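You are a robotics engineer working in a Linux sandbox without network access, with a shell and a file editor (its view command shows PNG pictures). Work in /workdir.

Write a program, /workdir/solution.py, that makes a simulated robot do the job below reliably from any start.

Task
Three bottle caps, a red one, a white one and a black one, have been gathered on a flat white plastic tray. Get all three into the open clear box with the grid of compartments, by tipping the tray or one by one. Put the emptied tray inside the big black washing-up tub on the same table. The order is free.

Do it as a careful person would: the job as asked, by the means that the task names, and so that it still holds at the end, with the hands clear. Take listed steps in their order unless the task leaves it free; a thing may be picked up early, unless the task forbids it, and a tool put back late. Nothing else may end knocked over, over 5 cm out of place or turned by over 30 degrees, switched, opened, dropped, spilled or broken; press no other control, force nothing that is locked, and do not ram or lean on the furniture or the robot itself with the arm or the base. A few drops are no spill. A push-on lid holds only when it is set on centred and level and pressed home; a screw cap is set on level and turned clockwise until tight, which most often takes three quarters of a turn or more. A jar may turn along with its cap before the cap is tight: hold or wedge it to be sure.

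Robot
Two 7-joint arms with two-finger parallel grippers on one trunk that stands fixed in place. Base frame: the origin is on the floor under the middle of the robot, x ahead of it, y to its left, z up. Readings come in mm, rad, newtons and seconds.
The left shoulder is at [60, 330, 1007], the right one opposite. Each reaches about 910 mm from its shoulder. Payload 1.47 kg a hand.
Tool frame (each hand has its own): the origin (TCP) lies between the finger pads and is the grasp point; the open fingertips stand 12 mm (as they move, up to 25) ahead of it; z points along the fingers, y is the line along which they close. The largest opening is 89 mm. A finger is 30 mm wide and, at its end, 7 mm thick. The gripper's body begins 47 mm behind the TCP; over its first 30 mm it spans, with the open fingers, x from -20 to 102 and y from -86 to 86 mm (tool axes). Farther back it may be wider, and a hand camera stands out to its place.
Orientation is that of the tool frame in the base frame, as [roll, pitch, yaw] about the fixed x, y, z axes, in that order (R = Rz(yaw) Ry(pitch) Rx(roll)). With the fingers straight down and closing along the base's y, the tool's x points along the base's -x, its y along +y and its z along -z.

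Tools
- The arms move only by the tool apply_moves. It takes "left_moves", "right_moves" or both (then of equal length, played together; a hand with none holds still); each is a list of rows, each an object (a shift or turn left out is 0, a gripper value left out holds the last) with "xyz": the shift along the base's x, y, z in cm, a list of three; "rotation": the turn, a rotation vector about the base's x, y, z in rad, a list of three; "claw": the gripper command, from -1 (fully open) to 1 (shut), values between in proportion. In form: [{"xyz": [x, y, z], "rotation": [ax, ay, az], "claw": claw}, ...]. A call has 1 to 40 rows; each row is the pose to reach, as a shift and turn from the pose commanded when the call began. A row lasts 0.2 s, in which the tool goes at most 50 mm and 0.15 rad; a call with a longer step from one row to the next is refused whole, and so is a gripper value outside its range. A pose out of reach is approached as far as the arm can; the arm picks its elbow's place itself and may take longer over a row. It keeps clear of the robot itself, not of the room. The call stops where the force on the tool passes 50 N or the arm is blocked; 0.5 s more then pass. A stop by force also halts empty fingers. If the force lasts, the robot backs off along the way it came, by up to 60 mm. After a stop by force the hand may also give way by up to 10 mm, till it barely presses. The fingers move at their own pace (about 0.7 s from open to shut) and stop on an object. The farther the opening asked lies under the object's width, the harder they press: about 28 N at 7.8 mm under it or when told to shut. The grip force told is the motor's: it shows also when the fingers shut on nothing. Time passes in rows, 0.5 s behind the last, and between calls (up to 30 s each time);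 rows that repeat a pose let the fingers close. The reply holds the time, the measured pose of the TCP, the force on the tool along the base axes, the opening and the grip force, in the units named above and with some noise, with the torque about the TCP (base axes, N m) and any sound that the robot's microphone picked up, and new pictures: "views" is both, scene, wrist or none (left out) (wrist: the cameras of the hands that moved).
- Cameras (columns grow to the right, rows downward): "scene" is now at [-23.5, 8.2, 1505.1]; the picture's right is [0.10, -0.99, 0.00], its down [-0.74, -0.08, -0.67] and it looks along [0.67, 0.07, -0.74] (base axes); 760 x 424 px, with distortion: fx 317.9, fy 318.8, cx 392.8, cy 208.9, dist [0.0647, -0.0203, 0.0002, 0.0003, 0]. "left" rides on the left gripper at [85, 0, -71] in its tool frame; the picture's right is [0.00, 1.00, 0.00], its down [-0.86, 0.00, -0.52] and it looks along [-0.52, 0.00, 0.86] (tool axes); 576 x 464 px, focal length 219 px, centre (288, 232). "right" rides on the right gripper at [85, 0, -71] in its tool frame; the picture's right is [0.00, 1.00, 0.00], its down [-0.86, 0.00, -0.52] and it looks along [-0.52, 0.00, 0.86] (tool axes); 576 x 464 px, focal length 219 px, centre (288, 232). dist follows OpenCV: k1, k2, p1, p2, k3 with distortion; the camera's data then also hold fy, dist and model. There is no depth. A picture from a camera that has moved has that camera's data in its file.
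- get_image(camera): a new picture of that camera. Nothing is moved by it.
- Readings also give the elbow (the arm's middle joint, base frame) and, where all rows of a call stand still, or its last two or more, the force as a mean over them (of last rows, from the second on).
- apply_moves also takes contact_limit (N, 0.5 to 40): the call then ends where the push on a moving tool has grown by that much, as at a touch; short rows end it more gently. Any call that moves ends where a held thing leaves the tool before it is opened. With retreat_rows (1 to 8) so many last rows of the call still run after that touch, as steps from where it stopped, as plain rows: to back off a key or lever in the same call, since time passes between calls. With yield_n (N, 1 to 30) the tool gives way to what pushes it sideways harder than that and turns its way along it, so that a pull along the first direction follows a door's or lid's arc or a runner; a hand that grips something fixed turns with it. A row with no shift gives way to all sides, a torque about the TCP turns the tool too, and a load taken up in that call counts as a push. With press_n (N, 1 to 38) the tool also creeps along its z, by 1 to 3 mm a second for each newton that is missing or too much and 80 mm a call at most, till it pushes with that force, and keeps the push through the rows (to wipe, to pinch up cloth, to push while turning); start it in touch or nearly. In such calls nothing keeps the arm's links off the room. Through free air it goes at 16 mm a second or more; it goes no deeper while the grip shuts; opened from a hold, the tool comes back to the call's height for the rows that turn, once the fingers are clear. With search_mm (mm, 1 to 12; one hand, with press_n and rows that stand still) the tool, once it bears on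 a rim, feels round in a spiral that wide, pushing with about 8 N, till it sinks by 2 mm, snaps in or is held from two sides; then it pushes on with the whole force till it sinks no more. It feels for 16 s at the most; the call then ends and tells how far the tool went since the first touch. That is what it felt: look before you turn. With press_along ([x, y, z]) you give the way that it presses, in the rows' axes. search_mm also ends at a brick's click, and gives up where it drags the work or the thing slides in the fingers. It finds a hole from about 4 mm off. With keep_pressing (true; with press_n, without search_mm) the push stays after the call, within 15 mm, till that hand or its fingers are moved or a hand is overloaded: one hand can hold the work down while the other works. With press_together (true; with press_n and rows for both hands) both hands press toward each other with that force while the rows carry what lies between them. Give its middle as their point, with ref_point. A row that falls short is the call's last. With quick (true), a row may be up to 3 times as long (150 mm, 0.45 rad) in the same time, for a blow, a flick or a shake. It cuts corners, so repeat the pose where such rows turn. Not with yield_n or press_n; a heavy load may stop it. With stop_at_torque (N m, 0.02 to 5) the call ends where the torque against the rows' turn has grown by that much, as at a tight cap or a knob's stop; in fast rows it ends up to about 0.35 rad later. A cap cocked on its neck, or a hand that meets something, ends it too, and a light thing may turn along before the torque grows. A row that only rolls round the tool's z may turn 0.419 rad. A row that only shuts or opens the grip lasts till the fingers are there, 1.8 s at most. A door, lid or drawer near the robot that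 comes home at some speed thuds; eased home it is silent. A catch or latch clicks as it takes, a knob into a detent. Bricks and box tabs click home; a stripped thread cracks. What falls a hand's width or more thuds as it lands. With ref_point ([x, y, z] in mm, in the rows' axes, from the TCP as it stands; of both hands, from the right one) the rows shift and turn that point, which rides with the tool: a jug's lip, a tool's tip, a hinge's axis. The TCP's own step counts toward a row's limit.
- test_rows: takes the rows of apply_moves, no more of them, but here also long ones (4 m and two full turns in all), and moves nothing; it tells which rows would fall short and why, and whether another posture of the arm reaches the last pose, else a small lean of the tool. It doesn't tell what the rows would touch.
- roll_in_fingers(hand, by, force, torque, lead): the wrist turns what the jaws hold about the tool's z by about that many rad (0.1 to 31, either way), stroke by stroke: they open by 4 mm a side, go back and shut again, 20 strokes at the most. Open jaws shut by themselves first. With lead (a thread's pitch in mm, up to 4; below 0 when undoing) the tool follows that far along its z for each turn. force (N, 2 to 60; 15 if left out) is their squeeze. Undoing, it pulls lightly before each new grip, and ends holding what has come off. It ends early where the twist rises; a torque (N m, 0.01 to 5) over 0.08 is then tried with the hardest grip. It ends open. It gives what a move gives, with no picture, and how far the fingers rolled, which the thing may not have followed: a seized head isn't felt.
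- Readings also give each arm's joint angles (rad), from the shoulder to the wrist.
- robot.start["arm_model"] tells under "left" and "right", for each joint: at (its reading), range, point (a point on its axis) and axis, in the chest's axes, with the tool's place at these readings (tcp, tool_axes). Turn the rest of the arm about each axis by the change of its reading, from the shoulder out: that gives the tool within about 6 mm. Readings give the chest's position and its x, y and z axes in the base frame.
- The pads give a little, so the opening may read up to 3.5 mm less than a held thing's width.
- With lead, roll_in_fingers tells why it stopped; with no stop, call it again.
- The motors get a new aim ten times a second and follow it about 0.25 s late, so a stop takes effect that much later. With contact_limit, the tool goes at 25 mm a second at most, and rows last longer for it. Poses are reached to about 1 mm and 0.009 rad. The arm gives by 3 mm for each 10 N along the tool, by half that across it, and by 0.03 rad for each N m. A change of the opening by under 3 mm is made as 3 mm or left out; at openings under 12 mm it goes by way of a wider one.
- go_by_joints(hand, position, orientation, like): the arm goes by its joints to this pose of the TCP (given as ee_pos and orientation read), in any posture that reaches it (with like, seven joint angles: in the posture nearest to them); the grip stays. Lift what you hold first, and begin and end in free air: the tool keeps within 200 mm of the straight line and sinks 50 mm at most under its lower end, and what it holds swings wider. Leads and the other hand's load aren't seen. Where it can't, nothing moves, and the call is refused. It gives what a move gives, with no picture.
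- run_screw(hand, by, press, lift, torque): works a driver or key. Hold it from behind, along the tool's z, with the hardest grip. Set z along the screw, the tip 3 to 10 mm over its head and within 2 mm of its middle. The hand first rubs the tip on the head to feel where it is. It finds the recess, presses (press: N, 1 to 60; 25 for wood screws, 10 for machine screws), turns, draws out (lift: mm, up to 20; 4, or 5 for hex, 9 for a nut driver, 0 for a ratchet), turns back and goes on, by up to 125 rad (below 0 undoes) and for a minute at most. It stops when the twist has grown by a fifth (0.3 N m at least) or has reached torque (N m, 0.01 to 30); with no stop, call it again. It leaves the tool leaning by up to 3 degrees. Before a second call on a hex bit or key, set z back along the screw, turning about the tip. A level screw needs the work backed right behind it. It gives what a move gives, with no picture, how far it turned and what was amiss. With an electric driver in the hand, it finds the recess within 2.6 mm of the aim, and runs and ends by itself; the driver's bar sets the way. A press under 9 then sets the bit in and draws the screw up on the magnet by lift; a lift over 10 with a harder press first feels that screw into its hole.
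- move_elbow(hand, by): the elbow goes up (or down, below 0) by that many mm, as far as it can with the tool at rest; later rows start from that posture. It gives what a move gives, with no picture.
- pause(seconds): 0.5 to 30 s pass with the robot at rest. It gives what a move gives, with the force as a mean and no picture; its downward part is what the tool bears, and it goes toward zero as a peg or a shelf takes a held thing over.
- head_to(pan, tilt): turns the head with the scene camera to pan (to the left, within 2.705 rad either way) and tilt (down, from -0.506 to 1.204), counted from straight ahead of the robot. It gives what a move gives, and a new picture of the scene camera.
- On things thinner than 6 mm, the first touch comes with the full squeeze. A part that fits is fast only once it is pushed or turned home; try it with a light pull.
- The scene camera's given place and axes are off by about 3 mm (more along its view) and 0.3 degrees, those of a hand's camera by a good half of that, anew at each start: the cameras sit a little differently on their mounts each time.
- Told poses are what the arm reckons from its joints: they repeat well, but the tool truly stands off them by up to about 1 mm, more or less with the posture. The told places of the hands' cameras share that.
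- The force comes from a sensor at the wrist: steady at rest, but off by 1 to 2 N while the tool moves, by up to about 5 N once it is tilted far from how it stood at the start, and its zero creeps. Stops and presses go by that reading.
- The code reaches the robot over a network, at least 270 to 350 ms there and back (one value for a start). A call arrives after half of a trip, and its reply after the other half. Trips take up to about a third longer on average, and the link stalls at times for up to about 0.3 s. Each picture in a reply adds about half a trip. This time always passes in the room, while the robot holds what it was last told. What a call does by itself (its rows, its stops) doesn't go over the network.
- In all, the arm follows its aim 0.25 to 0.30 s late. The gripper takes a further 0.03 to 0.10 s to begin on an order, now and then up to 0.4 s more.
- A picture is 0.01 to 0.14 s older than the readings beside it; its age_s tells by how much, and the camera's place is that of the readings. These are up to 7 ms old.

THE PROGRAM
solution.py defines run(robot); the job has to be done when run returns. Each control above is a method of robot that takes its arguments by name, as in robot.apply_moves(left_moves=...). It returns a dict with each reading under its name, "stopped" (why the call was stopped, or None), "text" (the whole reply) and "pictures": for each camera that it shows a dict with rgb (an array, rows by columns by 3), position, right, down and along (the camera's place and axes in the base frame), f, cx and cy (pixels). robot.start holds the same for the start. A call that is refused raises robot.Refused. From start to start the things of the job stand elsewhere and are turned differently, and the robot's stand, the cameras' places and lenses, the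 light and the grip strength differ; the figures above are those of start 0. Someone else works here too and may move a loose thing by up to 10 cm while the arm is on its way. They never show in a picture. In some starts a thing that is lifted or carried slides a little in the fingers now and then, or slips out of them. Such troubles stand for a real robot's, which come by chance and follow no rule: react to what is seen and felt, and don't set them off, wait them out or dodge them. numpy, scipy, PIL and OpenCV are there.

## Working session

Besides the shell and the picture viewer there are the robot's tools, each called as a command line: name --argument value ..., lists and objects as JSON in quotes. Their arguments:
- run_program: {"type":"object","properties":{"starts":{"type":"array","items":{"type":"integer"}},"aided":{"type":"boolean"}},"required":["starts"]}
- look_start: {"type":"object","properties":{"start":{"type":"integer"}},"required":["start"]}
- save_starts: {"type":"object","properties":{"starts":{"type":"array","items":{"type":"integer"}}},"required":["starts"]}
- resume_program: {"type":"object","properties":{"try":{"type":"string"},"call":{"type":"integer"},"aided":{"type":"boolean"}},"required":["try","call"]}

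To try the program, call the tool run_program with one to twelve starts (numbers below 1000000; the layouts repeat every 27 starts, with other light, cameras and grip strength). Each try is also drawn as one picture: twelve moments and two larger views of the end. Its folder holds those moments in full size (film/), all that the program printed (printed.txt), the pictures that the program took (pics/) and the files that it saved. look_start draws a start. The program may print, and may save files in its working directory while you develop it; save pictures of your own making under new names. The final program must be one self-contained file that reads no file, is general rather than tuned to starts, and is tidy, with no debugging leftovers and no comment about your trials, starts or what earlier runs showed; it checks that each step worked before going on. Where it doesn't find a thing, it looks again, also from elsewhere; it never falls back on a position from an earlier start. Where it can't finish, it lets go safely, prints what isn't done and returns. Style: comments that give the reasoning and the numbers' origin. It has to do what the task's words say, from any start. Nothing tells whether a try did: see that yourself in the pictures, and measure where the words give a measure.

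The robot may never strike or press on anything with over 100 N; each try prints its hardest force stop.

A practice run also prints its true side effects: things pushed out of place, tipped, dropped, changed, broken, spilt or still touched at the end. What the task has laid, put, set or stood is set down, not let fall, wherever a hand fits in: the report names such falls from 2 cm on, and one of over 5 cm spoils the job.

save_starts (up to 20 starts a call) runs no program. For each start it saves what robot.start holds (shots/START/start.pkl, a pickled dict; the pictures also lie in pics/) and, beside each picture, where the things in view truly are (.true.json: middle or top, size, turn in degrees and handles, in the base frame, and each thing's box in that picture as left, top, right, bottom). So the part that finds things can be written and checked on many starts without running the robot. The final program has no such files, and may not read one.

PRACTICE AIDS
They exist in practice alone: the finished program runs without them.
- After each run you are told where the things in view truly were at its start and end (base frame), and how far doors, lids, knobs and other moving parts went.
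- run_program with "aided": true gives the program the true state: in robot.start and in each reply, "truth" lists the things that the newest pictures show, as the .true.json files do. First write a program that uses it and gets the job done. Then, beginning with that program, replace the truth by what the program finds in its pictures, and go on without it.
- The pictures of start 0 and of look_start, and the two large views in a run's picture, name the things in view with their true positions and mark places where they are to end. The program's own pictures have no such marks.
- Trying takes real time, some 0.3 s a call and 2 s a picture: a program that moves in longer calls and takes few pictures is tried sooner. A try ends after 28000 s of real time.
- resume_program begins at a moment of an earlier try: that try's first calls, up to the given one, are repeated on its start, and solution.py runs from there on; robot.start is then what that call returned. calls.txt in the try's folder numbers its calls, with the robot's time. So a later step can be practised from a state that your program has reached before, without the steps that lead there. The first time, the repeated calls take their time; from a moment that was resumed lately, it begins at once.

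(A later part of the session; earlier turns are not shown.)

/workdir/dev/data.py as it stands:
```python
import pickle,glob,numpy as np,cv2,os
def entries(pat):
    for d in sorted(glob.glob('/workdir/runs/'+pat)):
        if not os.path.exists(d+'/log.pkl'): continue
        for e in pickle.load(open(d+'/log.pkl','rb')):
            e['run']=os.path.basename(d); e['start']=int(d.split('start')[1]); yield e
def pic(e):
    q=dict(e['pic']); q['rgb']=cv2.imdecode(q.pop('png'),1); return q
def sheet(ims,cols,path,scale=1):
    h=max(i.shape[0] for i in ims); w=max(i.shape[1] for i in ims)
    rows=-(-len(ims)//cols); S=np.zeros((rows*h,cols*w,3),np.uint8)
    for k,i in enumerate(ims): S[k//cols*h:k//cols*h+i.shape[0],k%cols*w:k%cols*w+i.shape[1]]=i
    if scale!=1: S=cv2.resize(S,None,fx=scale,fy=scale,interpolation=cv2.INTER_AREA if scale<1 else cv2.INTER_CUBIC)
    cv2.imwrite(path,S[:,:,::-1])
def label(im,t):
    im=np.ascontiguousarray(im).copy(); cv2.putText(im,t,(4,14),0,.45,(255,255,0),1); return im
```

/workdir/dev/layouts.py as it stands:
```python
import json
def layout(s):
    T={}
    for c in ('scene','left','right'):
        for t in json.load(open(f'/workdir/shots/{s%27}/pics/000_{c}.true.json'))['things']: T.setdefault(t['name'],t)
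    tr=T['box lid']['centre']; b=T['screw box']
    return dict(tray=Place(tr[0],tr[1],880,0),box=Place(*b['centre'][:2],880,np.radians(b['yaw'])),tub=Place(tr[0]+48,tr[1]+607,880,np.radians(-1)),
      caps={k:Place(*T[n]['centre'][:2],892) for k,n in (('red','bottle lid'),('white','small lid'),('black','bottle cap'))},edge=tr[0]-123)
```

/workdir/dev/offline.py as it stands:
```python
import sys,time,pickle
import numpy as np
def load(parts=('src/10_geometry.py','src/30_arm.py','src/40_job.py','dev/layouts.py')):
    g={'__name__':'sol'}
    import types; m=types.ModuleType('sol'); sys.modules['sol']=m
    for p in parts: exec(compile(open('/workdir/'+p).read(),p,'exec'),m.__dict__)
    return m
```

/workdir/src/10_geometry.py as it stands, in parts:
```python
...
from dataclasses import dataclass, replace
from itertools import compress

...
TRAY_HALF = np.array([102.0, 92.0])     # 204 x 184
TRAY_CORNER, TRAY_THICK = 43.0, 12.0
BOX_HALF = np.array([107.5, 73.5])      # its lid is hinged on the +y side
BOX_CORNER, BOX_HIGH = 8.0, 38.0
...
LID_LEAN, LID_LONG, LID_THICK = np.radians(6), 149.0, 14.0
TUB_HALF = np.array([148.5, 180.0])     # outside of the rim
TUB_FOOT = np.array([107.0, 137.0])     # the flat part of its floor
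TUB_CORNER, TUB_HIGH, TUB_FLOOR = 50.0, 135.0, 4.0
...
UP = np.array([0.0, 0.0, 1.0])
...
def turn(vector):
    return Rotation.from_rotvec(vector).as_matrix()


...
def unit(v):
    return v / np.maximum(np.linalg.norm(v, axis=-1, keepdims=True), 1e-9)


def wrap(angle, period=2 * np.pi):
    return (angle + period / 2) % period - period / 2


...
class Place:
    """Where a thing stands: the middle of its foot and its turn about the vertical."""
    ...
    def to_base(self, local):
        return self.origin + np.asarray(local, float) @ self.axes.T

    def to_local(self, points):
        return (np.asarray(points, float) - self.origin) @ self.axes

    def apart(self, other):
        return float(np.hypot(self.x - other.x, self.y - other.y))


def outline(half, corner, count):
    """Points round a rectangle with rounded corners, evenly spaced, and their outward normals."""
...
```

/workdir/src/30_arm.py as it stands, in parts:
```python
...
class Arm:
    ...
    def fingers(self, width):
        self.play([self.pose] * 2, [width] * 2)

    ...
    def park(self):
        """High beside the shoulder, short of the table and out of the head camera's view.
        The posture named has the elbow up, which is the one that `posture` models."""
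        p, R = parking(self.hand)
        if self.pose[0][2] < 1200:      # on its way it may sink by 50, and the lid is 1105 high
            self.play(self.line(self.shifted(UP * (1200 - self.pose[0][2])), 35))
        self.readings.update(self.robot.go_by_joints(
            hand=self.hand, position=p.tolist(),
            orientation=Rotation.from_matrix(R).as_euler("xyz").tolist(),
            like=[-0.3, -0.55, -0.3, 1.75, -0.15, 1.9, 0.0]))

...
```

run_program --starts '[27,30,32,33,35,36,37,39,40,42,43,44]' --aided true

```text
start 27: the program ran to its end; ended at 14 s after 6 calls; force stops 0; side effects: none; picture: runs/012_start27/film.png
truly, at the start (base frame, mm): bottle lid middle [547.0, -302.0, 902.0], turned 88.0 degrees; screw box middle [740.0, -40.0, 899.0], turned 6.0 degrees; small lid middle [659.0, -204.0, 900.0], turned 162.0 degrees; bottle cap middle [650.0, -270.0, 902.0], turned -90.0 degrees; box lid middle [610.0, -270.0, 886.0], turned -90.0 degrees; screw box latch middle [731.0, 51.0, 1085.0], turned to 62.0 degrees (shut 0.0, open 100.0)
truly, at the end (base frame, mm): bottle lid middle [547.0, -302.0, 902.0], turned 88.0 degrees; screw box middle [740.0, -40.0, 899.0], turned 6.0 degrees; small lid middle [659.0, -204.0, 900.0], turned 162.0 degrees; bottle cap middle [650.0, -270.0, 902.0], turned -90.0 degrees; box lid middle [610.0, -270.0, 886.0], turned -90.0 degrees; wood screw middle [677.0, -89.0, 887.0], turned 117.0 degrees; wood screw middle [668.0, -75.0, 887.0], turned 75.0 degrees; wood screw middle [747.0, -84.0, 887.0], turned 110.0 degrees; wood screw middle [740.0, -54.0, 887.0], turned 117.0 degrees; wood screw middle [742.0, -68.0, 887.0], turned 76.0 degrees; wood screw middle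 [742.0, -10.0, 887.0], turned 117.0 degrees; screw box latch middle [731.0, 51.0, 1085.0], turned to 62.0 degrees (shut 0.0, open 100.0); screw box lid middle [731.0, 50.0, 991.0], turned to 96.0 degrees (shut 0.0, open 100.0); wood screw middle [736.0, 3.0, 887.0], turned 79.0 degrees; left stove knob middle [929.0, -307.0, 911.0], turned to 0.0 degrees (shut 0.0, open 160.0); igniter button middle [933.0, -212.0, 911.0], slid to -0.0 (shut 0.0, open 5.0)
truly, parts that move: screw box latch turns from 0 (shut) to 100 (open) degrees: 62 at the start, 62 to 62 on the way, 62 at the end; screw box lid turns from 0 (shut) to 100 (open) degrees: 96 at the start, 96 to 96 on the way, 96 at the end; left stove knob turns from 0 (shut) to 160 (open) degrees: 0 at the start, 0 to 0 on the way, 0 at the end; igniter button slides from 0 (shut) to 5 (open) mm: -0 at the start, -0 to -0 on the way, -0 at the end
cpu 0

start 30: the program ran to its end; ended at 16 s after 7 calls; force stops 0; side effects: none; picture: runs/012_start30/film.png
truly, at the start (base frame, mm): bottle lid middle [583.0, -207.0, 902.0], turned 57.0 degrees; screw box middle [699.0, 6.0, 899.0], turned -90.0 degrees; small lid middle [559.0, -304.0, 900.0], turned -43.0 degrees; bottle cap middle [650.0, -270.0, 902.0], turned -90.0 degrees; box lid middle [610.0, -270.0, 886.0], turned -90.0 degrees; washing-up tub middle [658.0, 337.0, 947.0], turned -91.0 degrees; screw box latch middle [791.0, 7.0, 1085.0], turned to 62.0 degrees (shut 0.0, open 100.0)
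truly, at the end (base frame, mm): bottle lid middle [583.0, -207.0, 902.0], turned 57.0 degrees; screw box middle [699.0, 6.0, 899.0], turned -90.0 degrees; small lid middle [559.0, -304.0, 900.0], turned -43.0 degrees; bottle cap middle [650.0, -270.0, 902.0], turned -90.0 degrees; box lid middle [610.0, -270.0, 886.0], turned -90.0 degrees; wood screw middle [641.0, -69.0, 887.0], turned -13.0 degrees; wood screw middle [672.0, -68.0, 887.0], turned -22.0 degrees; wood screw middle [657.0, -63.0, 887.0], turned 22.0 degrees; wood screw middle [687.0, -59.0, 887.0], turned 27.0 degrees; wood screw middle [643.0, 5.0, 887.0], turned -24.0 degrees; wood screw middle [728.0, -63.0, 887.0], turned 15.0 degrees; wood screw middle [671.0, 7.0, 887.0], turned -19.0 degrees; wood screw middle [655.0, 3.0, 887.0], turned 15.0 degrees; wood screw middle [686.0, 7.0, 887.0], turned 22.0 degrees; wood screw middle [729.0, 2.0, 887.0], turned 22.0 degrees; screw box latch middle [791.0, 7.0, 1085.0], turned to 62.0 degrees (shut 0.0, open 100.0)
truly, parts that move: screw box latch turns from 0 (shut) to 100 (open) degrees: 62 at the start, 62 to 62 on the way, 62 at the end; screw box lid turns from 0 (shut) to 100 (open) degrees: 96 at the start, 96 to 96 on the way, 96 at the end; left stove knob turns from 0 (shut) to 160 (open) degrees: 0 at the start, 0 to 0 on the way, 0 at the end; igniter button slides from 0 (shut) to 5 (open) mm: -0 at the start, -0 to -0 on the way, -0 at the end
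cpu 0

start 32: the program ran to its end; ended at 18 s after 8 calls; force stops 0; side effects: none; picture: runs/012_start32/film.png
truly, at the start (base frame, mm): bottle lid middle [588.0, -200.0, 902.0], turned -9.0 degrees; screw box middle [542.0, 19.0, 899.0], turned 26.0 degrees; small lid middle [539.0, -330.0, 900.0], turned 147.0 degrees; bottle cap middle [600.0, -270.0, 902.0], turned -90.0 degrees; box lid middle [560.0, -270.0, 886.0], turned -90.0 degrees; wash tub top [608.0, 337.0, 884.0], turned -91.0 degrees; screw box latch middle [501.0, 101.0, 1085.0], turned to 62.0 degrees (shut 0.0, open 100.0); screw box lid middle [502.0, 100.0, 991.0], turned to 96.0 degrees (shut 0.0, open 100.0); wood screw middle [487.0, -40.0, 887.0], turned 96.0 degrees; wood screw middle [500.0, -49.0, 887.0], turned 137.0 degrees
truly, at the end (base frame, mm): bottle lid middle [588.0, -200.0, 902.0], turned -9.0 degrees; screw box middle [542.0, 19.0, 899.0], turned 26.0 degrees; small lid middle [539.0, -330.0, 900.0], turned 147.0 degrees; bottle cap middle [600.0, -270.0, 902.0], turned -90.0 degrees; box lid middle [560.0, -270.0, 886.0], turned -90.0 degrees; wash tub top [608.0, 337.0, 884.0], turned -91.0 degrees; wood screw middle [500.0, -49.0, 887.0], turned 137.0 degrees; wood screw middle [487.0, -40.0, 887.0], turned 96.0 degrees; wood screw middle [563.0, -19.0, 887.0], turned 131.0 degrees; wood screw middle [554.0, -7.0, 887.0], turned 97.0 degrees; wood screw middle [547.0, 7.0, 887.0], turned 138.0 degrees; wood screw middle [622.0, 11.0, 887.0], turned 138.0 degrees; wood screw middle [605.0, 37.0, 887.0], turned 143.0 degrees; screw box latch middle [501.0, 101.0, 1085.0], turned to 62.0 degrees (shut 0.0, open 100.0); wood screw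 middle [523.0, 58.0, 887.0], turned 100.0 degrees; wood screw middle [620.0, 27.0, 887.0], turned 94.0 degrees
truly, parts that move: screw box latch turns from 0 (shut) to 100 (open) degrees: 62 at the start, 62 to 62 on the way, 62 at the end; screw box lid turns from 0 (shut) to 100 (open) degrees: 96 at the start, 96 to 96 on the way, 96 at the end; left stove knob turns from 0 (shut) to 160 (open) degrees: 0 at the start, 0 to 0 on the way, 0 at the end; igniter button slides from 0 (shut) to 5 (open) mm: -0 at the start, -0 to -0 on the way, -0 at the end
cpu 0

start 33: the program ran to its end; ended at 16 s after 8 calls; force stops 0; side effects: none; picture: runs/012_start33/film.png
truly, at the start (base frame, mm): bottle lid middle [599.0, -267.0, 902.0], turned 53.0 degrees; screw box middle [665.0, -10.0, 899.0], turned -1.0 degrees; small lid middle [613.0, -340.0, 900.0], turned -99.0 degrees; bottle cap middle [700.0, -320.0, 902.0], turned -90.0 degrees; box lid middle [660.0, -320.0, 886.0], turned -90.0 degrees; screw box latch middle [667.0, 81.0, 1085.0], turned to 62.0 degrees (shut 0.0, open 100.0); screw box lid middle [667.0, 80.0, 991.0], turned to 96.0 degrees (shut 0.0, open 100.0)
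truly, at the end (base frame, mm): bottle lid middle [599.0, -267.0, 902.0], turned 53.0 degrees; screw box middle [665.0, -10.0, 899.0], turned -1.0 degrees; small lid middle [613.0, -340.0, 900.0], turned -99.0 degrees; bottle cap middle [700.0, -320.0, 902.0], turned -90.0 degrees; box lid middle [660.0, -320.0, 886.0], turned -90.0 degrees; wood screw middle [589.0, -37.0, 887.0], turned 68.0 degrees; wood screw middle [663.0, -38.0, 887.0], turned 69.0 degrees; wood screw middle [663.0, -24.0, 887.0], turned 110.0 degrees; wood screw middle [738.0, -39.0, 887.0], turned 66.0 degrees; wood screw middle [729.0, -24.0, 887.0], turned 115.0 degrees; screw box latch middle [667.0, 81.0, 1085.0], turned to 62.0 degrees (shut 0.0, open 100.0); screw box lid middle [667.0, 80.0, 991.0], turned to 96.0 degrees (shut 0.0, open 100.0); left stove knob middle [979.0, -357.0, 911.0], turned to 0.0 degrees (shut 0.0, open 160.0)
truly, parts that move: screw box latch turns from 0 (shut) to 100 (open) degrees: 62 at the start, 62 to 62 on the way, 62 at the end; screw box lid turns from 0 (shut) to 100 (open) degrees: 96 at the start, 96 to 96 on the way, 96 at the end; left stove knob turns from 0 (shut) to 160 (open) degrees: 0 at the start, 0 to 0 on the way, 0 at the end; igniter button slides from 0 (shut) to 5 (open) mm: -0 at the start, -0 to -0 on the way, -0 at the end
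cpu 0

start 35: the program ran to its end; ended at 17 s after 8 calls; force stops 0; side effects: none; picture: runs/012_start35/film.png
truly, at the start (base frame, mm): bottle lid middle [537.0, -268.0, 902.0], turned -179.0 degrees; screw box middle [684.0, -90.0, 899.0], turned -6.0 degrees; small lid middle [662.0, -374.0, 900.0], turned 173.0 degrees; bottle cap middle [650.0, -320.0, 902.0], turned -90.0 degrees; box lid middle [610.0, -320.0, 886.0], turned -90.0 degrees; screw box latch middle [694.0, 1.0, 1085.0], turned to 62.0 degrees (shut 0.0, open 100.0); screw box lid middle [694.0, -1.0, 991.0], turned to 96.0 degrees (shut 0.0, open 100.0); washing-up tub middle [658.0, 287.0, 947.0], turned -91.0 degrees
truly, at the end (base frame, mm): bottle lid middle [537.0, -268.0, 902.0], turned -179.0 degrees; screw box middle [684.0, -90.0, 899.0], turned -6.0 degrees; small lid middle [662.0, -374.0, 900.0], turned 173.0 degrees; bottle cap middle [650.0, -320.0, 902.0], turned -90.0 degrees; box lid middle [610.0, -320.0, 886.0], turned -90.0 degrees; wood screw middle [612.0, -125.0, 887.0], turned 105.0 degrees; wood screw middle [606.0, -110.0, 887.0], turned 63.0 degrees; wood screw middle [681.0, -134.0, 887.0], turned 98.0 degrees; wood screw middle [680.0, -118.0, 887.0], turned 64.0 degrees; wood screw middle [681.0, -103.0, 887.0], turned 105.0 degrees; wood screw middle [747.0, -140.0, 887.0], turned 106.0 degrees; wood screw middle [747.0, -109.0, 887.0], turned 110.0 degrees; wood screw middle [691.0, -61.0, 887.0], turned 105.0 degrees; wood screw middle [754.0, -126.0, 887.0], turned 61.0 degrees; wood screw middle [689.0, -47.0, 887.0], turned 68.0 degrees; screw box latch middle [694.0, 1.0, 1085.0], turned to 62.0 degrees (shut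 0.0, open 100.0)
truly, parts that move: screw box latch turns from 0 (shut) to 100 (open) degrees: 62 at the start, 62 to 62 on the way, 62 at the end; screw box lid turns from 0 (shut) to 100 (open) degrees: 96 at the start, 96 to 96 on the way, 96 at the end; left stove knob turns from 0 (shut) to 160 (open) degrees: 0 at the start, 0 to 0 on the way, 0 at the end; igniter button slides from 0 (shut) to 5 (open) mm: -0 at the start, -0 to -0 on the way, -0 at the end
cpu 0

start 36: the program ran to its end; ended at 15 s after 7 calls; force stops 0; side effects: none; picture: runs/012_start36/film.png
truly, at the start (base frame, mm): bottle lid middle [527.0, -202.0, 902.0], turned 170.0 degrees; screw box middle [601.0, -27.0, 899.0], turned 35.0 degrees; small lid middle [625.0, -203.0, 900.0], turned -53.0 degrees; bottle cap middle [600.0, -270.0, 902.0], turned -90.0 degrees; box lid middle [560.0, -270.0, 886.0], turned -90.0 degrees; wash tub top [608.0, 337.0, 884.0], turned -91.0 degrees; screw box latch middle [548.0, 48.0, 1085.0], turned to 62.0 degrees (shut 0.0, open 100.0); screw box lid middle [549.0, 47.0, 991.0], turned to 96.0 degrees (shut 0.0, open 100.0); washing-up tub middle [608.0, 337.0, 947.0], turned -91.0 degrees
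truly, at the end (base frame, mm): bottle lid middle [527.0, -202.0, 902.0], turned 170.0 degrees; screw box middle [601.0, -27.0, 899.0], turned 35.0 degrees; small lid middle [625.0, -203.0, 900.0], turned -53.0 degrees; bottle cap middle [600.0, -270.0, 902.0], turned -90.0 degrees; box lid middle [560.0, -270.0, 886.0], turned -90.0 degrees; wash tub top [608.0, 337.0, 884.0], turned -91.0 degrees; wood screw middle [572.0, -117.0, 887.0], turned 102.0 degrees; wood screw middle [571.0, -101.0, 887.0], turned 147.0 degrees; wood screw middle [556.0, -93.0, 887.0], turned 105.0 degrees; wood screw middle [628.0, -61.0, 887.0], turned 140.0 degrees; wood screw middle [634.0, -72.0, 887.0], turned 101.0 degrees; wood screw middle [608.0, -38.0, 887.0], turned 147.0 degrees; wood screw middle [617.0, -50.0, 887.0], turned 106.0 degrees; screw box latch middle [548.0, 48.0, 1085.0], turned to 62.0 degrees (shut 0.0, open 100.0); screw box lid middle [549.0, 47.0, 991.0], turned to 96.0 degrees (shut 0.0, open 100.0); wood screw middle [588.0, 0.0, 887.0], turned 147.0 degrees
truly, parts that move: screw box latch turns from 0 (shut) to 100 (open) degrees: 62 at the start, 62 to 62 on the way, 62 at the end; screw box lid turns from 0 (shut) to 100 (open) degrees: 96 at the start, 96 to 96 on the way, 96 at the end; left stove knob turns from 0 (shut) to 160 (open) degrees: 0 at the start, 0 to 0 on the way, 0 at the end; igniter button slides from 0 (shut) to 5 (open) mm: -0 at the start, -0 to -0 on the way, -0 at the end
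cpu 0

start 37: the program ran to its end; ended at 15 s after 7 calls; force stops 0; side effects: none; picture: runs/012_start37/film.png
truly, at the start (base frame, mm): bottle lid middle [744.0, -309.0, 902.0], turned 106.0 degrees; screw box middle [754.0, -130.0, 899.0], turned -59.0 degrees; small lid middle [587.0, -374.0, 900.0], turned 52.0 degrees; bottle cap middle [700.0, -370.0, 902.0], turned -90.0 degrees; box lid middle [660.0, -370.0, 886.0], turned -90.0 degrees
truly, at the end (base frame, mm): bottle lid middle [744.0, -309.0, 902.0], turned 106.0 degrees; screw box middle [754.0, -130.0, 899.0], turned -59.0 degrees; small lid middle [587.0, -374.0, 900.0], turned 52.0 degrees; bottle cap middle [700.0, -370.0, 902.0], turned -90.0 degrees; box lid middle [660.0, -370.0, 886.0], turned -90.0 degrees; wood screw middle [754.0, -210.0, 887.0], turned 53.0 degrees; wood screw middle [769.0, -207.0, 887.0], turned 9.0 degrees; wood screw middle [718.0, -155.0, 887.0], turned 46.0 degrees; wood screw middle [778.0, -192.0, 887.0], turned 58.0 degrees; wood screw middle [730.0, -144.0, 887.0], turned 12.0 degrees; wood screw middle [742.0, -136.0, 887.0], turned 53.0 degrees; wood screw middle [683.0, -95.0, 887.0], turned 53.0 degrees; wood screw middle [691.0, -80.0, 887.0], turned 11.0 degrees; wood screw middle [782.0, -118.0, 887.0], turned 53.0 degrees; wood screw middle [791.0, -108.0, 887.0], turned 15.0 degrees; screw box latch middle [832.0, -82.0, 1085.0], turned to 62.0 degrees (shut 0.0, open 100.0)
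truly, parts that move: screw box latch turns from 0 (shut) to 100 (open) degrees: 62 at the start, 62 to 62 on the way, 62 at the end; screw box lid turns from 0 (shut) to 100 (open) degrees: 96 at the start, 96 to 96 on the way, 96 at the end; left stove knob turns from 0 (shut) to 160 (open) degrees: 0 at the start, 0 to 0 on the way, 0 at the end; igniter button slides from 0 (shut) to 5 (open) mm: -0 at the start, -0 to -0 on the way, -0 at the end
cpu 0

start 39: the program ran to its end; ended at 14 s after 6 calls; force stops 0; side effects: none; picture: runs/012_start39/film.png
truly, at the start (base frame, mm): bottle lid middle [638.0, -329.0, 902.0], turned -104.0 degrees; screw box middle [745.0, -121.0, 899.0], turned -123.0 degrees; small lid middle [640.0, -431.0, 900.0], turned 54.0 degrees; bottle cap middle [750.0, -370.0, 902.0], turned -90.0 degrees; box lid middle [710.0, -370.0, 886.0], turned -90.0 degrees; wash tub top [758.0, 237.0, 884.0], turned -91.0 degrees; screw box latch middle [822.0, -171.0, 1085.0], turned to 62.0 degrees (shut 0.0, open 100.0)
truly, at the end (base frame, mm): bottle lid middle [638.0, -329.0, 902.0], turned -104.0 degrees; screw box middle [745.0, -121.0, 899.0], turned -123.0 degrees; small lid middle [640.0, -431.0, 900.0], turned 54.0 degrees; bottle cap middle [750.0, -370.0, 902.0], turned -90.0 degrees; box lid middle [710.0, -370.0, 886.0], turned -90.0 degrees; wash tub top [758.0, 237.0, 884.0], turned -91.0 degrees; wood screw middle [721.0, -184.0, 887.0], turned -50.0 degrees; wood screw middle [682.0, -168.0, 887.0], turned -56.0 degrees; wood screw middle [731.0, -194.0, 887.0], turned -19.0 degrees; wood screw middle [656.0, -152.0, 887.0], turned -46.0 degrees; wood screw middle [700.0, -169.0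, 887.0], turned -6.0 degrees; screw box latch middle [822.0, -171.0, 1085.0], turned to 62.0 degrees (shut 0.0, open 100.0); wood screw middle [673.0, -155.0, 887.0], turned -11.0 degrees; screw box lid middle [821.0, -170.0, 991.0], turned to 96.0 degrees (shut 0.0, open 100.0); wood screw middle [781.0, -145.0, 887.0], turned -49.0 degrees; wood screw middle [759.0, -128.0, 887.0], turned -55.0 degrees
truly, parts that move: screw box latch turns from 0 (shut) to 100 (open) degrees: 62 at the start, 62 to 62 on the way, 62 at the end; screw box lid turns from 0 (shut) to 100 (open) degrees: 96 at the start, 96 to 96 on the way, 96 at the end; left stove knob turns from 0 (shut) to 160 (open) degrees: 0 at the start, 0 to 0 on the way, 0 at the end
cpu 0

start 40: the program ran to its end; ended at 15 s after 7 calls; force stops 0; side effects: none; picture: runs/012_start40/film.png
truly, at the start (base frame, mm): bottle lid middle [681.0, -350.0, 902.0], turned 138.0 degrees; screw box middle [779.0, -191.0, 899.0], turned 27.0 degrees; small lid middle [627.0, -486.0, 900.0], turned 147.0 degrees; bottle cap middle [700.0, -420.0, 902.0], turned -90.0 degrees; box lid middle [660.0, -420.0, 886.0], turned -90.0 degrees; screw box latch middle [738.0, -109.0, 1085.0], turned to 62.0 degrees (shut 0.0, open 100.0); screw box lid middle [738.0, -110.0, 991.0], turned to 96.0 degrees (shut 0.0, open 100.0); washing-up tub middle [708.0, 187.0, 947.0], turned -91.0 degrees
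truly, at the end (base frame, mm): bottle lid middle [681.0, -350.0, 902.0], turned 138.0 degrees; screw box middle [779.0, -191.0, 899.0], turned 27.0 degrees; small lid middle [627.0, -486.0, 900.0], turned 147.0 degrees; bottle cap middle [700.0, -420.0, 902.0], turned -90.0 degrees; box lid middle [660.0, -420.0, 886.0], turned -90.0 degrees; wood screw middle [737.0, -259.0, 887.0], turned 138.0 degrees; wood screw middle [737.0, -275.0, 887.0], turned 93.0 degrees; wood screw middle [724.0, -250.0, 887.0], turned 96.0 degrees; wood screw middle [801.0, -229.0, 887.0], turned 131.0 degrees; wood screw middle [784.0, -204.0, 887.0], turned 138.0 degrees; wood screw middle [804.0, -241.0, 887.0], turned 92.0 degrees; wood screw middle [791.0, -217.0, 887.0], turned 97.0 degrees; screw box latch middle [738.0, -109.0, 1085.0], turned to 62.0 degrees (shut 0.0, open 100.0); screw box lid middle [738.0, -110.0, 991.0], turned to 96.0 degrees (shut 0.0, open 100.0); wood screw middle [769.0, -163.0, 887.0], turned 138.0 degrees; wood screw middle [760.0, -153.0, 887.0], turned 101.0 degrees
truly, parts that move: screw box latch turns from 0 (shut) to 100 (open) degrees: 62 at the start, 62 to 62 on the way, 62 at the end; screw box lid turns from 0 (shut) to 100 (open) degrees: 96 at the start, 96 to 96 on the way, 96 at the end; left stove knob turns from 0 (shut) to 160 (open) degrees: 0 at the start, 0 to 0 on the way, 0 at the end; igniter button slides from 0 (shut) to 5 (open) mm: -0 at the start, -0 to -0 on the way, -0 at the end
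cpu 0

start 42: the program ran to its end; ended at 16 s after 8 calls; force stops 0; side effects: none; picture: runs/012_start42/film.png
truly, at the start (base frame, mm): bottle lid middle [718.0, -391.0, 902.0], turned -139.0 degrees; screw box middle [763.0, -90.0, 899.0], turned 34.0 degrees; small lid middle [611.0, -380.0, 900.0], turned -88.0 degrees; bottle cap middle [700.0, -320.0, 902.0], turned -90.0 degrees; box lid middle [660.0, -320.0, 886.0], turned -90.0 degrees; screw box lid middle [713.0, -15.0, 991.0], turned to 96.0 degrees (shut 0.0, open 100.0)
truly, at the end (base frame, mm): bottle lid middle [718.0, -391.0, 902.0], turned -139.0 degrees; screw box middle [763.0, -90.0, 899.0], turned 34.0 degrees; small lid middle [611.0, -380.0, 900.0], turned -88.0 degrees; bottle cap middle [700.0, -320.0, 902.0], turned -90.0 degrees; box lid middle [660.0, -320.0, 886.0], turned -90.0 degrees; wood screw middle [730.0, -163.0, 887.0], turned 145.0 degrees; wood screw middle [731.0, -179.0, 887.0], turned 100.0 degrees; wood screw middle [716.0, -155.0, 887.0], turned 103.0 degrees; wood screw middle [789.0, -125.0, 887.0], turned 138.0 degrees; wood screw middle [770.0, -102.0, 887.0], turned 145.0 degrees; screw box latch middle [712.0, -13.0, 1085.0], turned to 62.0 degrees (shut 0.0, open 100.0); wood screw middle [794.0, -136.0, 887.0], turned 99.0 degrees; wood screw middle [778.0, -114.0, 887.0], turned 104.0 degrees; screw box lid middle [713.0, -15.0, 991.0], turned to 96.0 degrees (shut 0.0, open 100.0); wood screw middle [750.0, -63.0, 887.0], turned 145.0 degrees; wood screw middle [739.0, -54.0, 887.0], turned 108.0 degrees
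truly, parts that move: screw box lid turns from 0 (shut) to 100 (open) degrees: 96 at the start, 96 to 96 on the way, 96 at the end; screw box latch turns from 0 (shut) to 100 (open) degrees: 62 at the start, 62 to 62 on the way, 62 at the end; left stove knob turns from 0 (shut) to 160 (open) degrees: 0 at the start, 0 to 0 on the way, 0 at the end; igniter button slides from 0 (shut) to 5 (open) mm: -0 at the start, -0 to -0 on the way, -0 at the end
cpu 0

start 43: the program ran to its end; ended at 15 s after 7 calls; force stops 0; side effects: none; picture: runs/012_start43/film.png
truly, at the start (base frame, mm): bottle lid middle [509.0, -417.0, 902.0], turned 135.0 degrees; screw box middle [615.0, -91.0, 899.0], turned -9.0 degrees; small lid middle [606.0, -303.0, 900.0], turned -44.0 degrees; bottle cap middle [600.0, -370.0, 902.0], turned -90.0 degrees; box lid middle [560.0, -370.0, 886.0], turned -90.0 degrees; wash tub top [608.0, 237.0, 884.0], turned -91.0 degrees; screw box latch middle [629.0, -1.0, 1085.0], turned to 62.0 degrees (shut 0.0, open 100.0); screw box lid middle [629.0, -2.0, 991.0], turned to 96.0 degrees (shut 0.0, open 100.0); wood screw middle [536.0, -106.0, 887.0], turned 60.0 degrees; wood screw middle [541.0, -122.0, 887.0], turned 102.0 degrees; wood screw middle [624.0, -63.0, 887.0], turned 102.0 degrees; wood screw middle [531.0, -134.0, 887.0], turned 57.0 degrees; wood screw middle [622.0, -49.0, 887.0], turned 65.0 degrees; wood screw middle [615.0, -75.0, 887.0], turned 58.0 degrees; wood screw middle [611.0, -104.0, 887.0], turned 102.0 degrees; washing-up tub middle [608.0, 237.0, 947.0], turned -91.0 degrees
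truly, at the end (base frame, mm): bottle lid middle [509.0, -417.0, 902.0], turned 135.0 degrees; screw box middle [615.0, -91.0, 899.0], turned -9.0 degrees; small lid middle [606.0, -303.0, 900.0], turned -44.0 degrees; bottle cap middle [600.0, -370.0, 902.0], turned -90.0 degrees; box lid middle [560.0, -370.0, 886.0], turned -90.0 degrees; wash tub top [608.0, 237.0, 884.0], turned -91.0 degrees; wood screw middle [531.0, -134.0, 887.0], turned 57.0 degrees; wood screw middle [541.0, -122.0, 887.0], turned 102.0 degrees; wood screw middle [606.0, -146.0, 887.0], turned 56.0 degrees; wood screw middle [610.0, -135.0, 887.0], turned 95.0 degrees; wood screw middle [536.0, -106.0, 887.0], turned 60.0 degrees; wood screw middle [609.0, -119.0, 887.0], turned 61.0 degrees; wood screw middle [611.0, -104.0, 887.0], turned 102.0 degrees; wood screw middle [683.0, -130.0, 887.0], turned 58.0 degrees; wood screw middle [677.0, -114.0, 887.0], turned 107.0 degrees; wood screw middle [615.0, -75.0, 887.0], turned 58.0 degrees
truly, parts that move: screw box latch turns from 0 (shut) to 100 (open) degrees: 62 at the start, 62 to 62 on the way, 62 at the end; screw box lid turns from 0 (shut) to 100 (open) degrees: 96 at the start, 96 to 96 on the way, 96 at the end
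cpu 0

start 44: the program ran to its end; ended at 16 s after 8 calls; force stops 0; side effects: none; picture: runs/012_start44/film.png
truly, at the start (base frame, mm): bottle lid middle [539.0, -329.0, 902.0], turned 41.0 degrees; screw box middle [688.0, -167.0, 899.0], turned -7.0 degrees; small lid middle [594.0, -433.0, 900.0], turned -97.0 degrees; bottle cap middle [650.0, -370.0, 902.0], turned -90.0 degrees; box lid middle [610.0, -370.0, 886.0], turned -90.0 degrees; screw box latch middle [698.0, -76.0, 1085.0], turned to 62.0 degrees (shut 0.0, open 100.0); screw box lid middle [698.0, -77.0, 991.0], turned to 96.0 degrees (shut 0.0, open 100.0)
truly, at the end (base frame, mm): bottle lid middle [539.0, -329.0, 902.0], turned 41.0 degrees; screw box middle [688.0, -167.0, 899.0], turned -7.0 degrees; small lid middle [594.0, -433.0, 900.0], turned -97.0 degrees; bottle cap middle [650.0, -370.0, 902.0], turned -90.0 degrees; box lid middle [610.0, -370.0, 886.0], turned -90.0 degrees; wood screw middle [616.0, -202.0, 887.0], turned 105.0 degrees; wood screw middle [610.0, -186.0, 887.0], turned 63.0 degrees; wood screw middle [685.0, -211.0, 887.0], turned 98.0 degrees; wood screw middle [684.0, -195.0, 887.0], turned 64.0 degrees; wood screw middle [685.0, -180.0, 887.0], turned 105.0 degrees; wood screw middle [751.0, -217.0, 887.0], turned 106.0 degrees; wood screw middle [695.0, -138.0, 887.0], turned 105.0 degrees; wood screw middle [751.0, -186.0, 887.0], turned 110.0 degrees; screw box latch middle [698.0, -76.0, 1085.0], turned to 62.0 degrees (shut 0.0, open 100.0); wood screw middle [693.0, -124.0, 887.0], turned 67.0 degrees; screw box lid middle [698.0, -77.0, 991.0], turned to 96.0 degrees (shut 0.0, open 100.0)
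truly, parts that move: screw box latch turns from 0 (shut) to 100 (open) degrees: 62 at the start, 62 to 62 on the way, 62 at the end; screw box lid turns from 0 (shut) to 100 (open) degrees: 96 at the start, 96 to 96 on the way, 96 at the end; left stove knob turns from 0 (shut) to 160 (open) degrees: 0 at the start, 0 to 0 on the way, 0 at the end; igniter button slides from 0 (shut) to 5 (open) mm: -0 at the start, -0 to -0 on the way, -0 at the end
cpu 0
```

```bash
cd /workdir && ls src dev runs | tr '\n' ' '; echo; python3 - <<'EOF'
import sys; sys.path.insert(0,'dev')
from data import *
import collections
print(collections.Counter((e['cam'],e['why'][0],e['why'][1] if len(e['why'])>1 else '') for e in entries('01[12]_*')))
EOF
```

```text
dev: base.py data.py exp_tray.py fake.py kin.py layouts.py offline.py spy.py viz.py  runs: 003_start0 004_start0 005_start0 006_start0 007_start0 008_start0 009_start22 009_start4 010_start4 011_start1 011_start11 011_start14 011_start2 011_start22 011_start26 011_start4 011_start7 012_start27 012_start30 012_start32 012_start33 012_start35 012_start36 012_start37 012_start39 012_start40 012_start42 012_start43 012_start44  src: 10_geometry.py 30_arm.py 40_job.py 
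Counter({('right', 'put_cap', 'move_cap'): 48, ('right', 'look_down_at', 'look_at_tray'): 36, ('right', 'take_cap', 'move_cap'): 29, ('scene', 'lay_tray', 'move_tray'): 16, ('left', 'lay_tray', 'move_tray'): 16, ('scene', 'survey', '_run_module_as_main'): 12, ('scene', 'survey', ''): 8, ('right', 'slide_tray', 'bring_tray_to_edge'): 8, ('scene', 'take_tray', 'move_tray'): 8, ('left', 'look_down_at', 'move_tray'): 8, ('right', 'look_down_at', 'search_cap'): 1})
```

```bash
cd /workdir && cat > src/20_vision.py <<'EOF'


# ----------------------------------------------------------------------------
# Seeing. There is no depth, but every thing has a known shape and stands on a
# known plane. So its outline is projected into the picture for many places,
# and the place wins at which the picture's edges run along that outline.
# ----------------------------------------------------------------------------
class View:
    """A picture with its camera. `hidden` are balls that block the sight, such as the fingers."""

    def __init__(self, picture, hidden=()):
        self.picture = picture
        self.eye = np.array(picture["position"], float)
        self.axes = np.c_[picture["right"], picture["down"], picture["along"]]
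        # Logarithms turn exposure and shade into offsets; the 8 drowns the grain in the dark.
        red, green, blue = np.log(picture["rgb"].astype(np.float32) + 8).transpose(2, 0, 1)
        light = (red + green + blue) / 3
        self.layers = {"light": light, "dark": -light, "red": red - (green + blue) / 2,
                       "green": green - (red + blue) / 2}
        self.open = np.zeros(light.shape, np.float32)
        self.open[3:-3, 3:-3] = 1
        for ball in hidden:
            depth = (ball[:3] - self.eye) @ self.axes[:, 2]
            if depth > ball[3]:
                middle = tuple(int(v) for v in self.pixels(ball[:3]))
                cv2.circle(self.open, middle, int(picture["f"] * ball[3] / depth) + 3, 0, -1)
        self.slopes = {}

    def pixels(self, points):
        x, y, depth = np.moveaxis((points - self.eye) @ self.axes, -1, 0)
        x, y = x / np.maximum(depth, 1), y / np.maximum(depth, 1)
        k1, k2, p1, p2, k3 = self.picture.get("dist", np.zeros(5))
        r = np.minimum(x * x + y * y, 3)    # far outside the picture the lens model folds back
        gain = 1 + r * (k1 + r * (k2 + r * k3))
        x, y = (x * gain + 2 * p1 * x * y + p2 * (r + 2 * x * x),
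                y * gain + 2 * p2 * x * y + p1 * (r + 2 * y * y))
        f = self.picture["f"]
        return np.clip(np.stack([self.picture["cx"] + f * x,
                                 self.picture["cy"] + self.picture.get("fy", f) * y], -1), -9999, 9999)

    def read(self, image, pixels):
        flat = pixels.reshape(-1, 2).astype(np.float32)
        rows = np.resize(flat, (len(flat) // 512 + 1, 512, 2))      # remap takes no long rows
        values = cv2.remap(image, rows, None, cv2.INTER_LINEAR)
        return values.reshape(-1, *image.shape[2:])[:len(flat)].reshape(pixels.shape[:-1] + image.shape[2:])

    def shows(self, points):
        return self.read(self.open, self.pixels(points)) > 0.9

    def level(self, layer, points):
        """A layer's value at points; nan where they are hidden."""
        return np.where(self.shows(points), self.read(self.layers[layer], self.pixels(points)), np.nan)

    def slope(self, layer, blur):
        """The layer's gradient, scaled so that a sharp step of 1 gives 1."""
        if (layer, blur) not in self.slopes:
            down, right = np.gradient(cv2.GaussianBlur(self.layers[layer], (0, 0), blur))
            self.slopes[layer, blur] = np.dstack([right, down]) * np.float32(2.5 * blur)
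        return self.slopes[layer, blur]

    def blur_for(self, step, point):
        """The blur, in pixels, that lets a search in steps of `step` mm miss nothing."""
        size = 0.6 * step * self.picture["f"] / np.linalg.norm(point - self.eye)
        return 2.0 ** np.round(np.log2(max(size, 1)))


def slab(half, corner, high, count, origin=(0, 0, 0), axes=np.eye(3), foot=None, without=None):
    """The two rims of a slab with rounded corners, as rows of (point, way along the rim,
    normal of the face, normal of the side). `without` is a side to leave out."""
    top, normal = outline(np.array(half, float), corner, count)
    base = top if foot is None else top * [*(foot / half), 1]
    side = unit(normal * high - UP * np.sum((top - base) * normal, axis=1, keepdims=True))
    rims = np.concatenate([np.stack([points, np.cross(face, normal), face + 0 * normal, side], axis=1)
                           for points, face in ((top + UP * high, UP), (base, -UP))])
    if without is not None:
        rims = rims[rims[:, 3] @ without < 0.9]
    rims = rims @ axes.T
    rims[:, 0] += origin
    return rims


@dataclass(frozen=True)
class Shape:
    rims: np.ndarray
    layer: str              # it stands out from its surroundings in this layer
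    period: float           # the turn after which it looks the same; 0 if it is round
    faint: float = 0.12     # edges with a smaller step count for less
    least: float = 0.5      # the agreement that it takes to be believed

    @property
    def radius(self):
        return np.linalg.norm(self.rims[:, 0, :2], axis=1).max()

    def agreement(self, view, places, blur, faint=None):
        """For places (n x 4), how well the picture's edges follow the outline: the sum over its
        points of -1 to 1, the number of points that show, and the number it has."""
        points, along, face, side = self.rims.transpose(1, 0, 2)
        axes = turn(places[:, 3:] * UP)
        eye = np.einsum("ni,nij->nj", view.eye - places[:, :3], axes)
        # A rim lies on the outline where just one of the two surfaces that meet in it shows.
        sense = (np.sign(eye @ face.T - np.sum(face * points, axis=1))
                 - np.sign(eye @ side.T - np.sum(side * points, axis=1))) / 2
        which, k = np.nonzero(sense)
        at = places[which, :3] + np.einsum("nij,nj->ni", axes[which], points[k])
        pixels = view.pixels(at)
        way = unit(view.pixels(at + np.einsum("nij,nj->ni", axes[which], along[k])) - pixels)
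        slope = view.read(view.slope(self.layer, blur), pixels)
        inward = sense[which, k] * (slope[:, 0] * way[:, 1] - slope[:, 1] * way[:, 0])
        fit = inward / np.sqrt(np.sum(slope ** 2, axis=1) + (faint or self.faint) ** 2)
        shown = view.read(view.open, pixels)
        return [np.bincount(which, weights, len(places)) for weights in (fit * shown, shown, None)]

    def score(self, view, places, blur, faint=None):
        """A point that shows and does not agree speaks against a place; a hidden one is silent."""
        parts = [self.agreement(view, places[k:k + 4000], blur, faint) for k in range(0, len(places), 4000)]
        return np.concatenate([fit - 0.25 * shown for fit, shown, _ in parts])

    def settle(self, view, place, step):
        """Climbs to the nearest best place, in ever smaller steps and with ever less blur."""
        moves = np.array(list(product((0, -1, 1), (0, -1, 1), (0,),
                                      (0, -1 / self.radius, 1 / self.radius) if self.period else (0,))))
        for _ in range(60):
            # Strong edges must not level off here, or the peak would be flat.
            best = np.argmax(self.agreement(view, place + step * moves, view.blur_for(step, place[:3]), 0.8)[0])
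            place, step = place + step * moves[best], step if best else step / 2
            if step < 0.3:
                break
        return place

    def search(self, view, places, step, accept=lambda place: True, share=0.25):
        """The best of places that lie `step` apart, made exact; None if it is not to be believed
        or less than `share` of its outline shows."""
        if not len(places):
            return None
        score = self.score(view, places, view.blur_for(step, places[:, :3].mean(axis=0)))
        best, best_score = None, -np.inf
        for _ in range(8):
            first = places[np.argmax(score)]
            score[(np.linalg.norm(places[:, :2] - first[:2], axis=1) < 2.5 * step)
                  & (np.abs(wrap(places[:, 3] - first[3], self.period or 1)) * self.radius < 2.5 * step)] = -np.inf
            place = self.settle(view, first, step / 2)
            (fit,), (shown,), (count,) = self.agreement(view, place[None], view.blur_for(2.5, place[:3]))
            if DEBUG: print('   ', place.round(1), round(fit / max(shown, 1), 2), round(shown / count, 2), round(fit - .25 * shown, 1), accept(Place(*place)))
            if shown > share * count and fit > self.least * shown and fit - 0.25 * shown > best_score \
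                    and accept(Place(*place)):
                best, best_score = Place(*place), fit - 0.25 * shown
                LAST[:] = fit / shown, shown / count
        return best


DEBUG = False
LAST = [0, 0]
LID_AXES = turn([np.pi / 2 - LID_LEAN, 0.0, 0.0])   # its z points toward the box
TRAY = Shape(slab(TRAY_HALF, TRAY_CORNER, TRAY_THICK, 64), "light", np.pi)
TUB = Shape(slab(TUB_HALF, TUB_CORNER, TUB_HIGH, 80, foot=TUB_FOOT + 8), "dark", np.pi, least=0.35)
BOX = Shape(np.concatenate([
    slab(BOX_HALF, BOX_CORNER, BOX_HIGH, 72),
    slab([BOX_HALF[0], LID_LONG / 2], BOX_CORNER, LID_THICK, 40, axes=LID_AXES, without=[0, -1, 0],
         origin=np.array([0, BOX_HALF[1] + 2, BOX_HIGH]) + LID_AXES @ [0, LID_LONG / 2, -LID_THICK])]),
    "light", 2 * np.pi, least=0.4)


def grid(xs, ys, z, yaws=(0.0,)):
    return np.stack(np.meshgrid(xs, ys, z, yaws, indexing="ij"), axis=-1).reshape(-1, 4)


def span(middle, reach, step):
    return middle + step * np.arange(-(reach // step), reach // step + 1)


def turns(shape, step):
    return np.arange(0, shape.period, step / shape.radius)


def within(place, half, points, margin=0.0):
    return np.all(np.abs(place.to_local(points)[..., :2]) < half + margin, axis=-1)


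def find_things(view, z, found):
    """Adds what a picture of the whole table shows of tray, box and tub to those found."""
    step = 12.0
    spots = grid(np.arange(380, 1000, step), np.arange(-750, 750, step), z)[:, :3]
    smooth = view.read(cv2.medianBlur(view.layers["light"], 5), view.pixels(spots))
    shown = view.shows(spots)
    table = np.median(smooth[shown])    # most of that region is table top
    found = dict(found)
    for name, shape, likely in (("tray", TRAY, smooth > table + 0.3), ("box", BOX, smooth > table + 0.15),
                                ("tub", TUB, smooth < table - 0.5)):
        if name not in found:
            likely = likely & shown
            for other in found.values():
                likely &= np.linalg.norm(spots - other.origin, axis=1) > 150
            places = np.vstack([np.c_[spots[likely], np.full(likely.sum(), yaw)] for yaw in turns(shape, 1.5 * step)])
            place = shape.search(view, places, step, share=0.6)
            if place:
                found[name] = place
    return found


def find_near(shape, view, guess, reach):
    """A thing within `reach` of where it is thought to be; it may have turned by as much."""
    step = min(reach / 2, 12.0)
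    yaws = span(guess.yaw, min(reach / shape.radius, shape.period / 2), step / shape.radius)
    places = grid(span(guess.x, reach, step), span(guess.y, reach, step), guess.z, yaws)
    return shape.search(view, places, step, lambda place: place.apart(guess) < 1.5 * reach)
EOF
python3 - <<'EOF'
s=open('/workdir/src/10_geometry.py').read()
s=s.replace('from itertools import compress','from itertools import compress, product')
open('/workdir/src/10_geometry.py','w').write(s)
EOF
cat > dev/vt.py <<'EOF'
import sys; sys.path.insert(0,'/workdir/dev')
from data import *
import offline,time
from scipy.spatial.transform import Rotation as Rot
S=offline.load(('src/10_geometry.py','src/20_vision.py','src/30_arm.py','src/40_job.py','dev/layouts.py'))
np.set_printoptions(precision=1,suppress=True,linewidth=200)
NAMES=dict(red='bottle lid',white='small lid',black='bottle cap')
def view(e):
    hid=[]
    if e['cam']!='scene':
        h=e['cam']; rd=e['rd']; p=np.array(rd[h+'_ee_pos']); R=Rot.from_euler('xyz',rd[h+'_orientation']).as_matrix()
        b=S.sight_balls(rd[h+'_width'],rd[h+'_grasp_force']>5); hid=np.c_[p+b[:,:3]@R.T,b[:,3]]
    return S.View(pic(e),hid)
def true(e,k):
    T=e['truth']
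    if k=='tray': t=T['box lid']; return S.Place(*t['centre'][:2],880,np.radians(t['yaw']+90))
    if k=='box': t=T['screw box']; return S.Place(*t['centre'][:2],880,np.radians(t['yaw']))
    if k=='tub':
        if 'wash tub' in T: t=T['wash tub']; return S.Place(*t['top'][:2],880,np.radians(t['yaw']+90))
        return S.layout(e['start'])['tub']
    if k=='edge': return S.Place(S.layout(e['start'])['edge'],0,880)
    t=T[NAMES[k]]; return S.Place(*t['centre'][:2],t['foot_top_z'][0])
def err(a,b,period):
    return 'NONE' if a is None else f"{a.x-b.x:5.1f} {a.y-b.y:5.1f} {np.degrees(S.wrap(a.yaw-b.yaw,period or 1)):5.1f}"
def draw(v,im,shape,pl,col,k=1):
    pts,al,face,side=shape.rims.transpose(1,0,2); eye=pl.to_local(v.eye)
    m=np.sign(((eye-pts)*face).sum(1))!=np.sign(((eye-pts)*side).sum(1))
    for q in v.pixels(pl.to_base(pts[m])): cv2.circle(im,(int((q[0]+.5)*k),int((q[1]+.5)*k)),1,col,-1)
EOF
cat > /tmp/t3.py <<'EOF'
import sys; sys.path.insert(0,'/workdir/dev')
from vt import *
ims=[]
for e in entries(sys.argv[1]):
    if e['why'][0]!='survey': continue
    v=view(e); t=time.time(); out=[]
    f=S.find_things(v,880.,{})
    for k,sh in (('tray',S.TRAY),('box',S.BOX),('tub',S.TUB)):
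        a=f.get(k); q=''
        if a: fit,shown,cnt=sh.agreement(v,np.array([[a.x,a.y,a.z,a.yaw]]),1.); q=f"({fit[0]/shown[0]:.2f})"
        out.append(k+' '+err(a,true(e,k),sh.period)+q)
    print(e['start'],' | '.join(out),f"{time.time()-t:.1f}s",flush=True)
    im=cv2.resize((255*(v.picture['rgb']/255.)**.6).astype(np.uint8),None,fx=2,fy=2,interpolation=cv2.INTER_CUBIC)
    for k,sh in (('tray',S.TRAY),('box',S.BOX),('tub',S.TUB)): draw(v,im,sh,true(e,k),(255,0,0),2)
    c=v.pixels(true(e,'tray').origin+[50,320,0]).astype(int)*2
    ims.append(label(im[max(0,c[1]-190):c[1]+130,max(0,c[0]-440):c[0]+400],str(e['start'])))
sheet(ims[:8],2,'/workdir/pics/scene_fit.png')
EOF
export OMP_NUM_THREADS=1; python3 /tmp/t3.py '01[12]_*'
```

```text
1 tray   2.1  -0.1   0.4(0.98) | box   0.4  -0.9  -0.3(0.84) | tub  -6.9 -22.5  -8.1(0.66) 5.1s
11 tray  -1.9  -0.8   0.4(0.96) | box   2.2   2.8   0.4(0.60) | tub  -7.1  24.1  -0.1(0.61) 5.3s
14 tray   6.1   0.1   0.4(0.94) | box  16.5 -16.2  -1.9(0.57) | tub  -4.0  -8.8  -1.2(0.63) 6.0s
2 tray  -6.5   4.9   0.4(0.94) | box  -3.9   4.4   0.8(0.70) | tub -22.6  -7.4  -0.8(0.60) 6.3s
22 tray  -4.4  -1.5   0.4(0.96) | box   0.2  -3.0   0.3(0.92) | tub  -8.5 -10.4  -0.5(0.60) 4.8s
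26 tray   1.2  -4.8  -0.2(0.98) | box   5.6  -3.0   0.1(0.90) | tub -23.1 -16.6 -87.8(0.68) 4.9s
4 tray   5.9  -6.5   0.3(0.94) | box   8.1  -5.9  -0.2(0.76) | tub   3.2 -15.8   0.6(0.66) 7.2s
7 tray   3.1  -3.4  -0.2(0.84) | box  16.0 -10.2  -9.5(0.58) | tub -10.4   7.2   4.0(0.65) 8.2s
27 tray   7.4  -4.5   0.5(0.96) | box  10.9  -1.2  -0.3(0.79) | tub   1.8 -22.0  -0.9(0.65) 8.2s
30 tray   0.2   0.0  -0.4(0.98) | box   9.5   0.4   0.1(0.61) | tub   9.2 -53.9   5.7(0.66) 8.2s
32 tray  -7.9   3.8   0.4(0.98) | box  -5.2   4.6   0.5(0.86) | tub -14.2  -7.0  -0.3(0.65) 8.9s
33 tray   8.4 -10.8  -0.2(0.96) | box  11.2  -5.4  -0.0(0.80) | tub   9.5  -8.8  -0.0(0.82) 6.2s
35 tray  -6.5  -1.0   0.4(0.98) | box  -4.4  -3.8   0.5(0.81) | tub -20.0  10.8   0.7(0.62) 6.0s
36 tray  -6.0   7.5  -0.1(0.97) | box  -2.8   7.5   0.4(0.85) | tub -18.8  35.4   8.5(0.65) 6.4s
37 tray   2.8   1.8   0.7(0.87) | box  10.4   2.1  -0.2(0.76) | tub   6.9 -46.1   3.7(0.56) 6.3s
39 tray  -4.1  -3.1   0.4(0.98) | box   3.2  -3.9   0.4(0.66) | tub -11.6 -11.6  -0.4(0.60) 6.4s
40 tray  -8.9  12.4   0.7(0.98) | box  -5.6   9.9  -0.6(0.85) | tub -14.9  28.6  -1.2(0.61) 5.8s
42 tray   4.2   2.8   0.3(0.90) | box   6.6   4.1  -0.3(0.87) | tub  -6.6  -6.9   0.6(0.63) 5.9s
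43 tray   3.0   5.5   0.8(0.98) | box   6.1   6.2   0.5(0.85) | tub  -6.4  22.9   0.2(0.63) 8.9s
44 tray   1.8  -0.5   0.2(0.98) | box   5.9   0.1   1.0(0.72) | tub  -8.8  17.6   0.7(0.64) 5.8s
```

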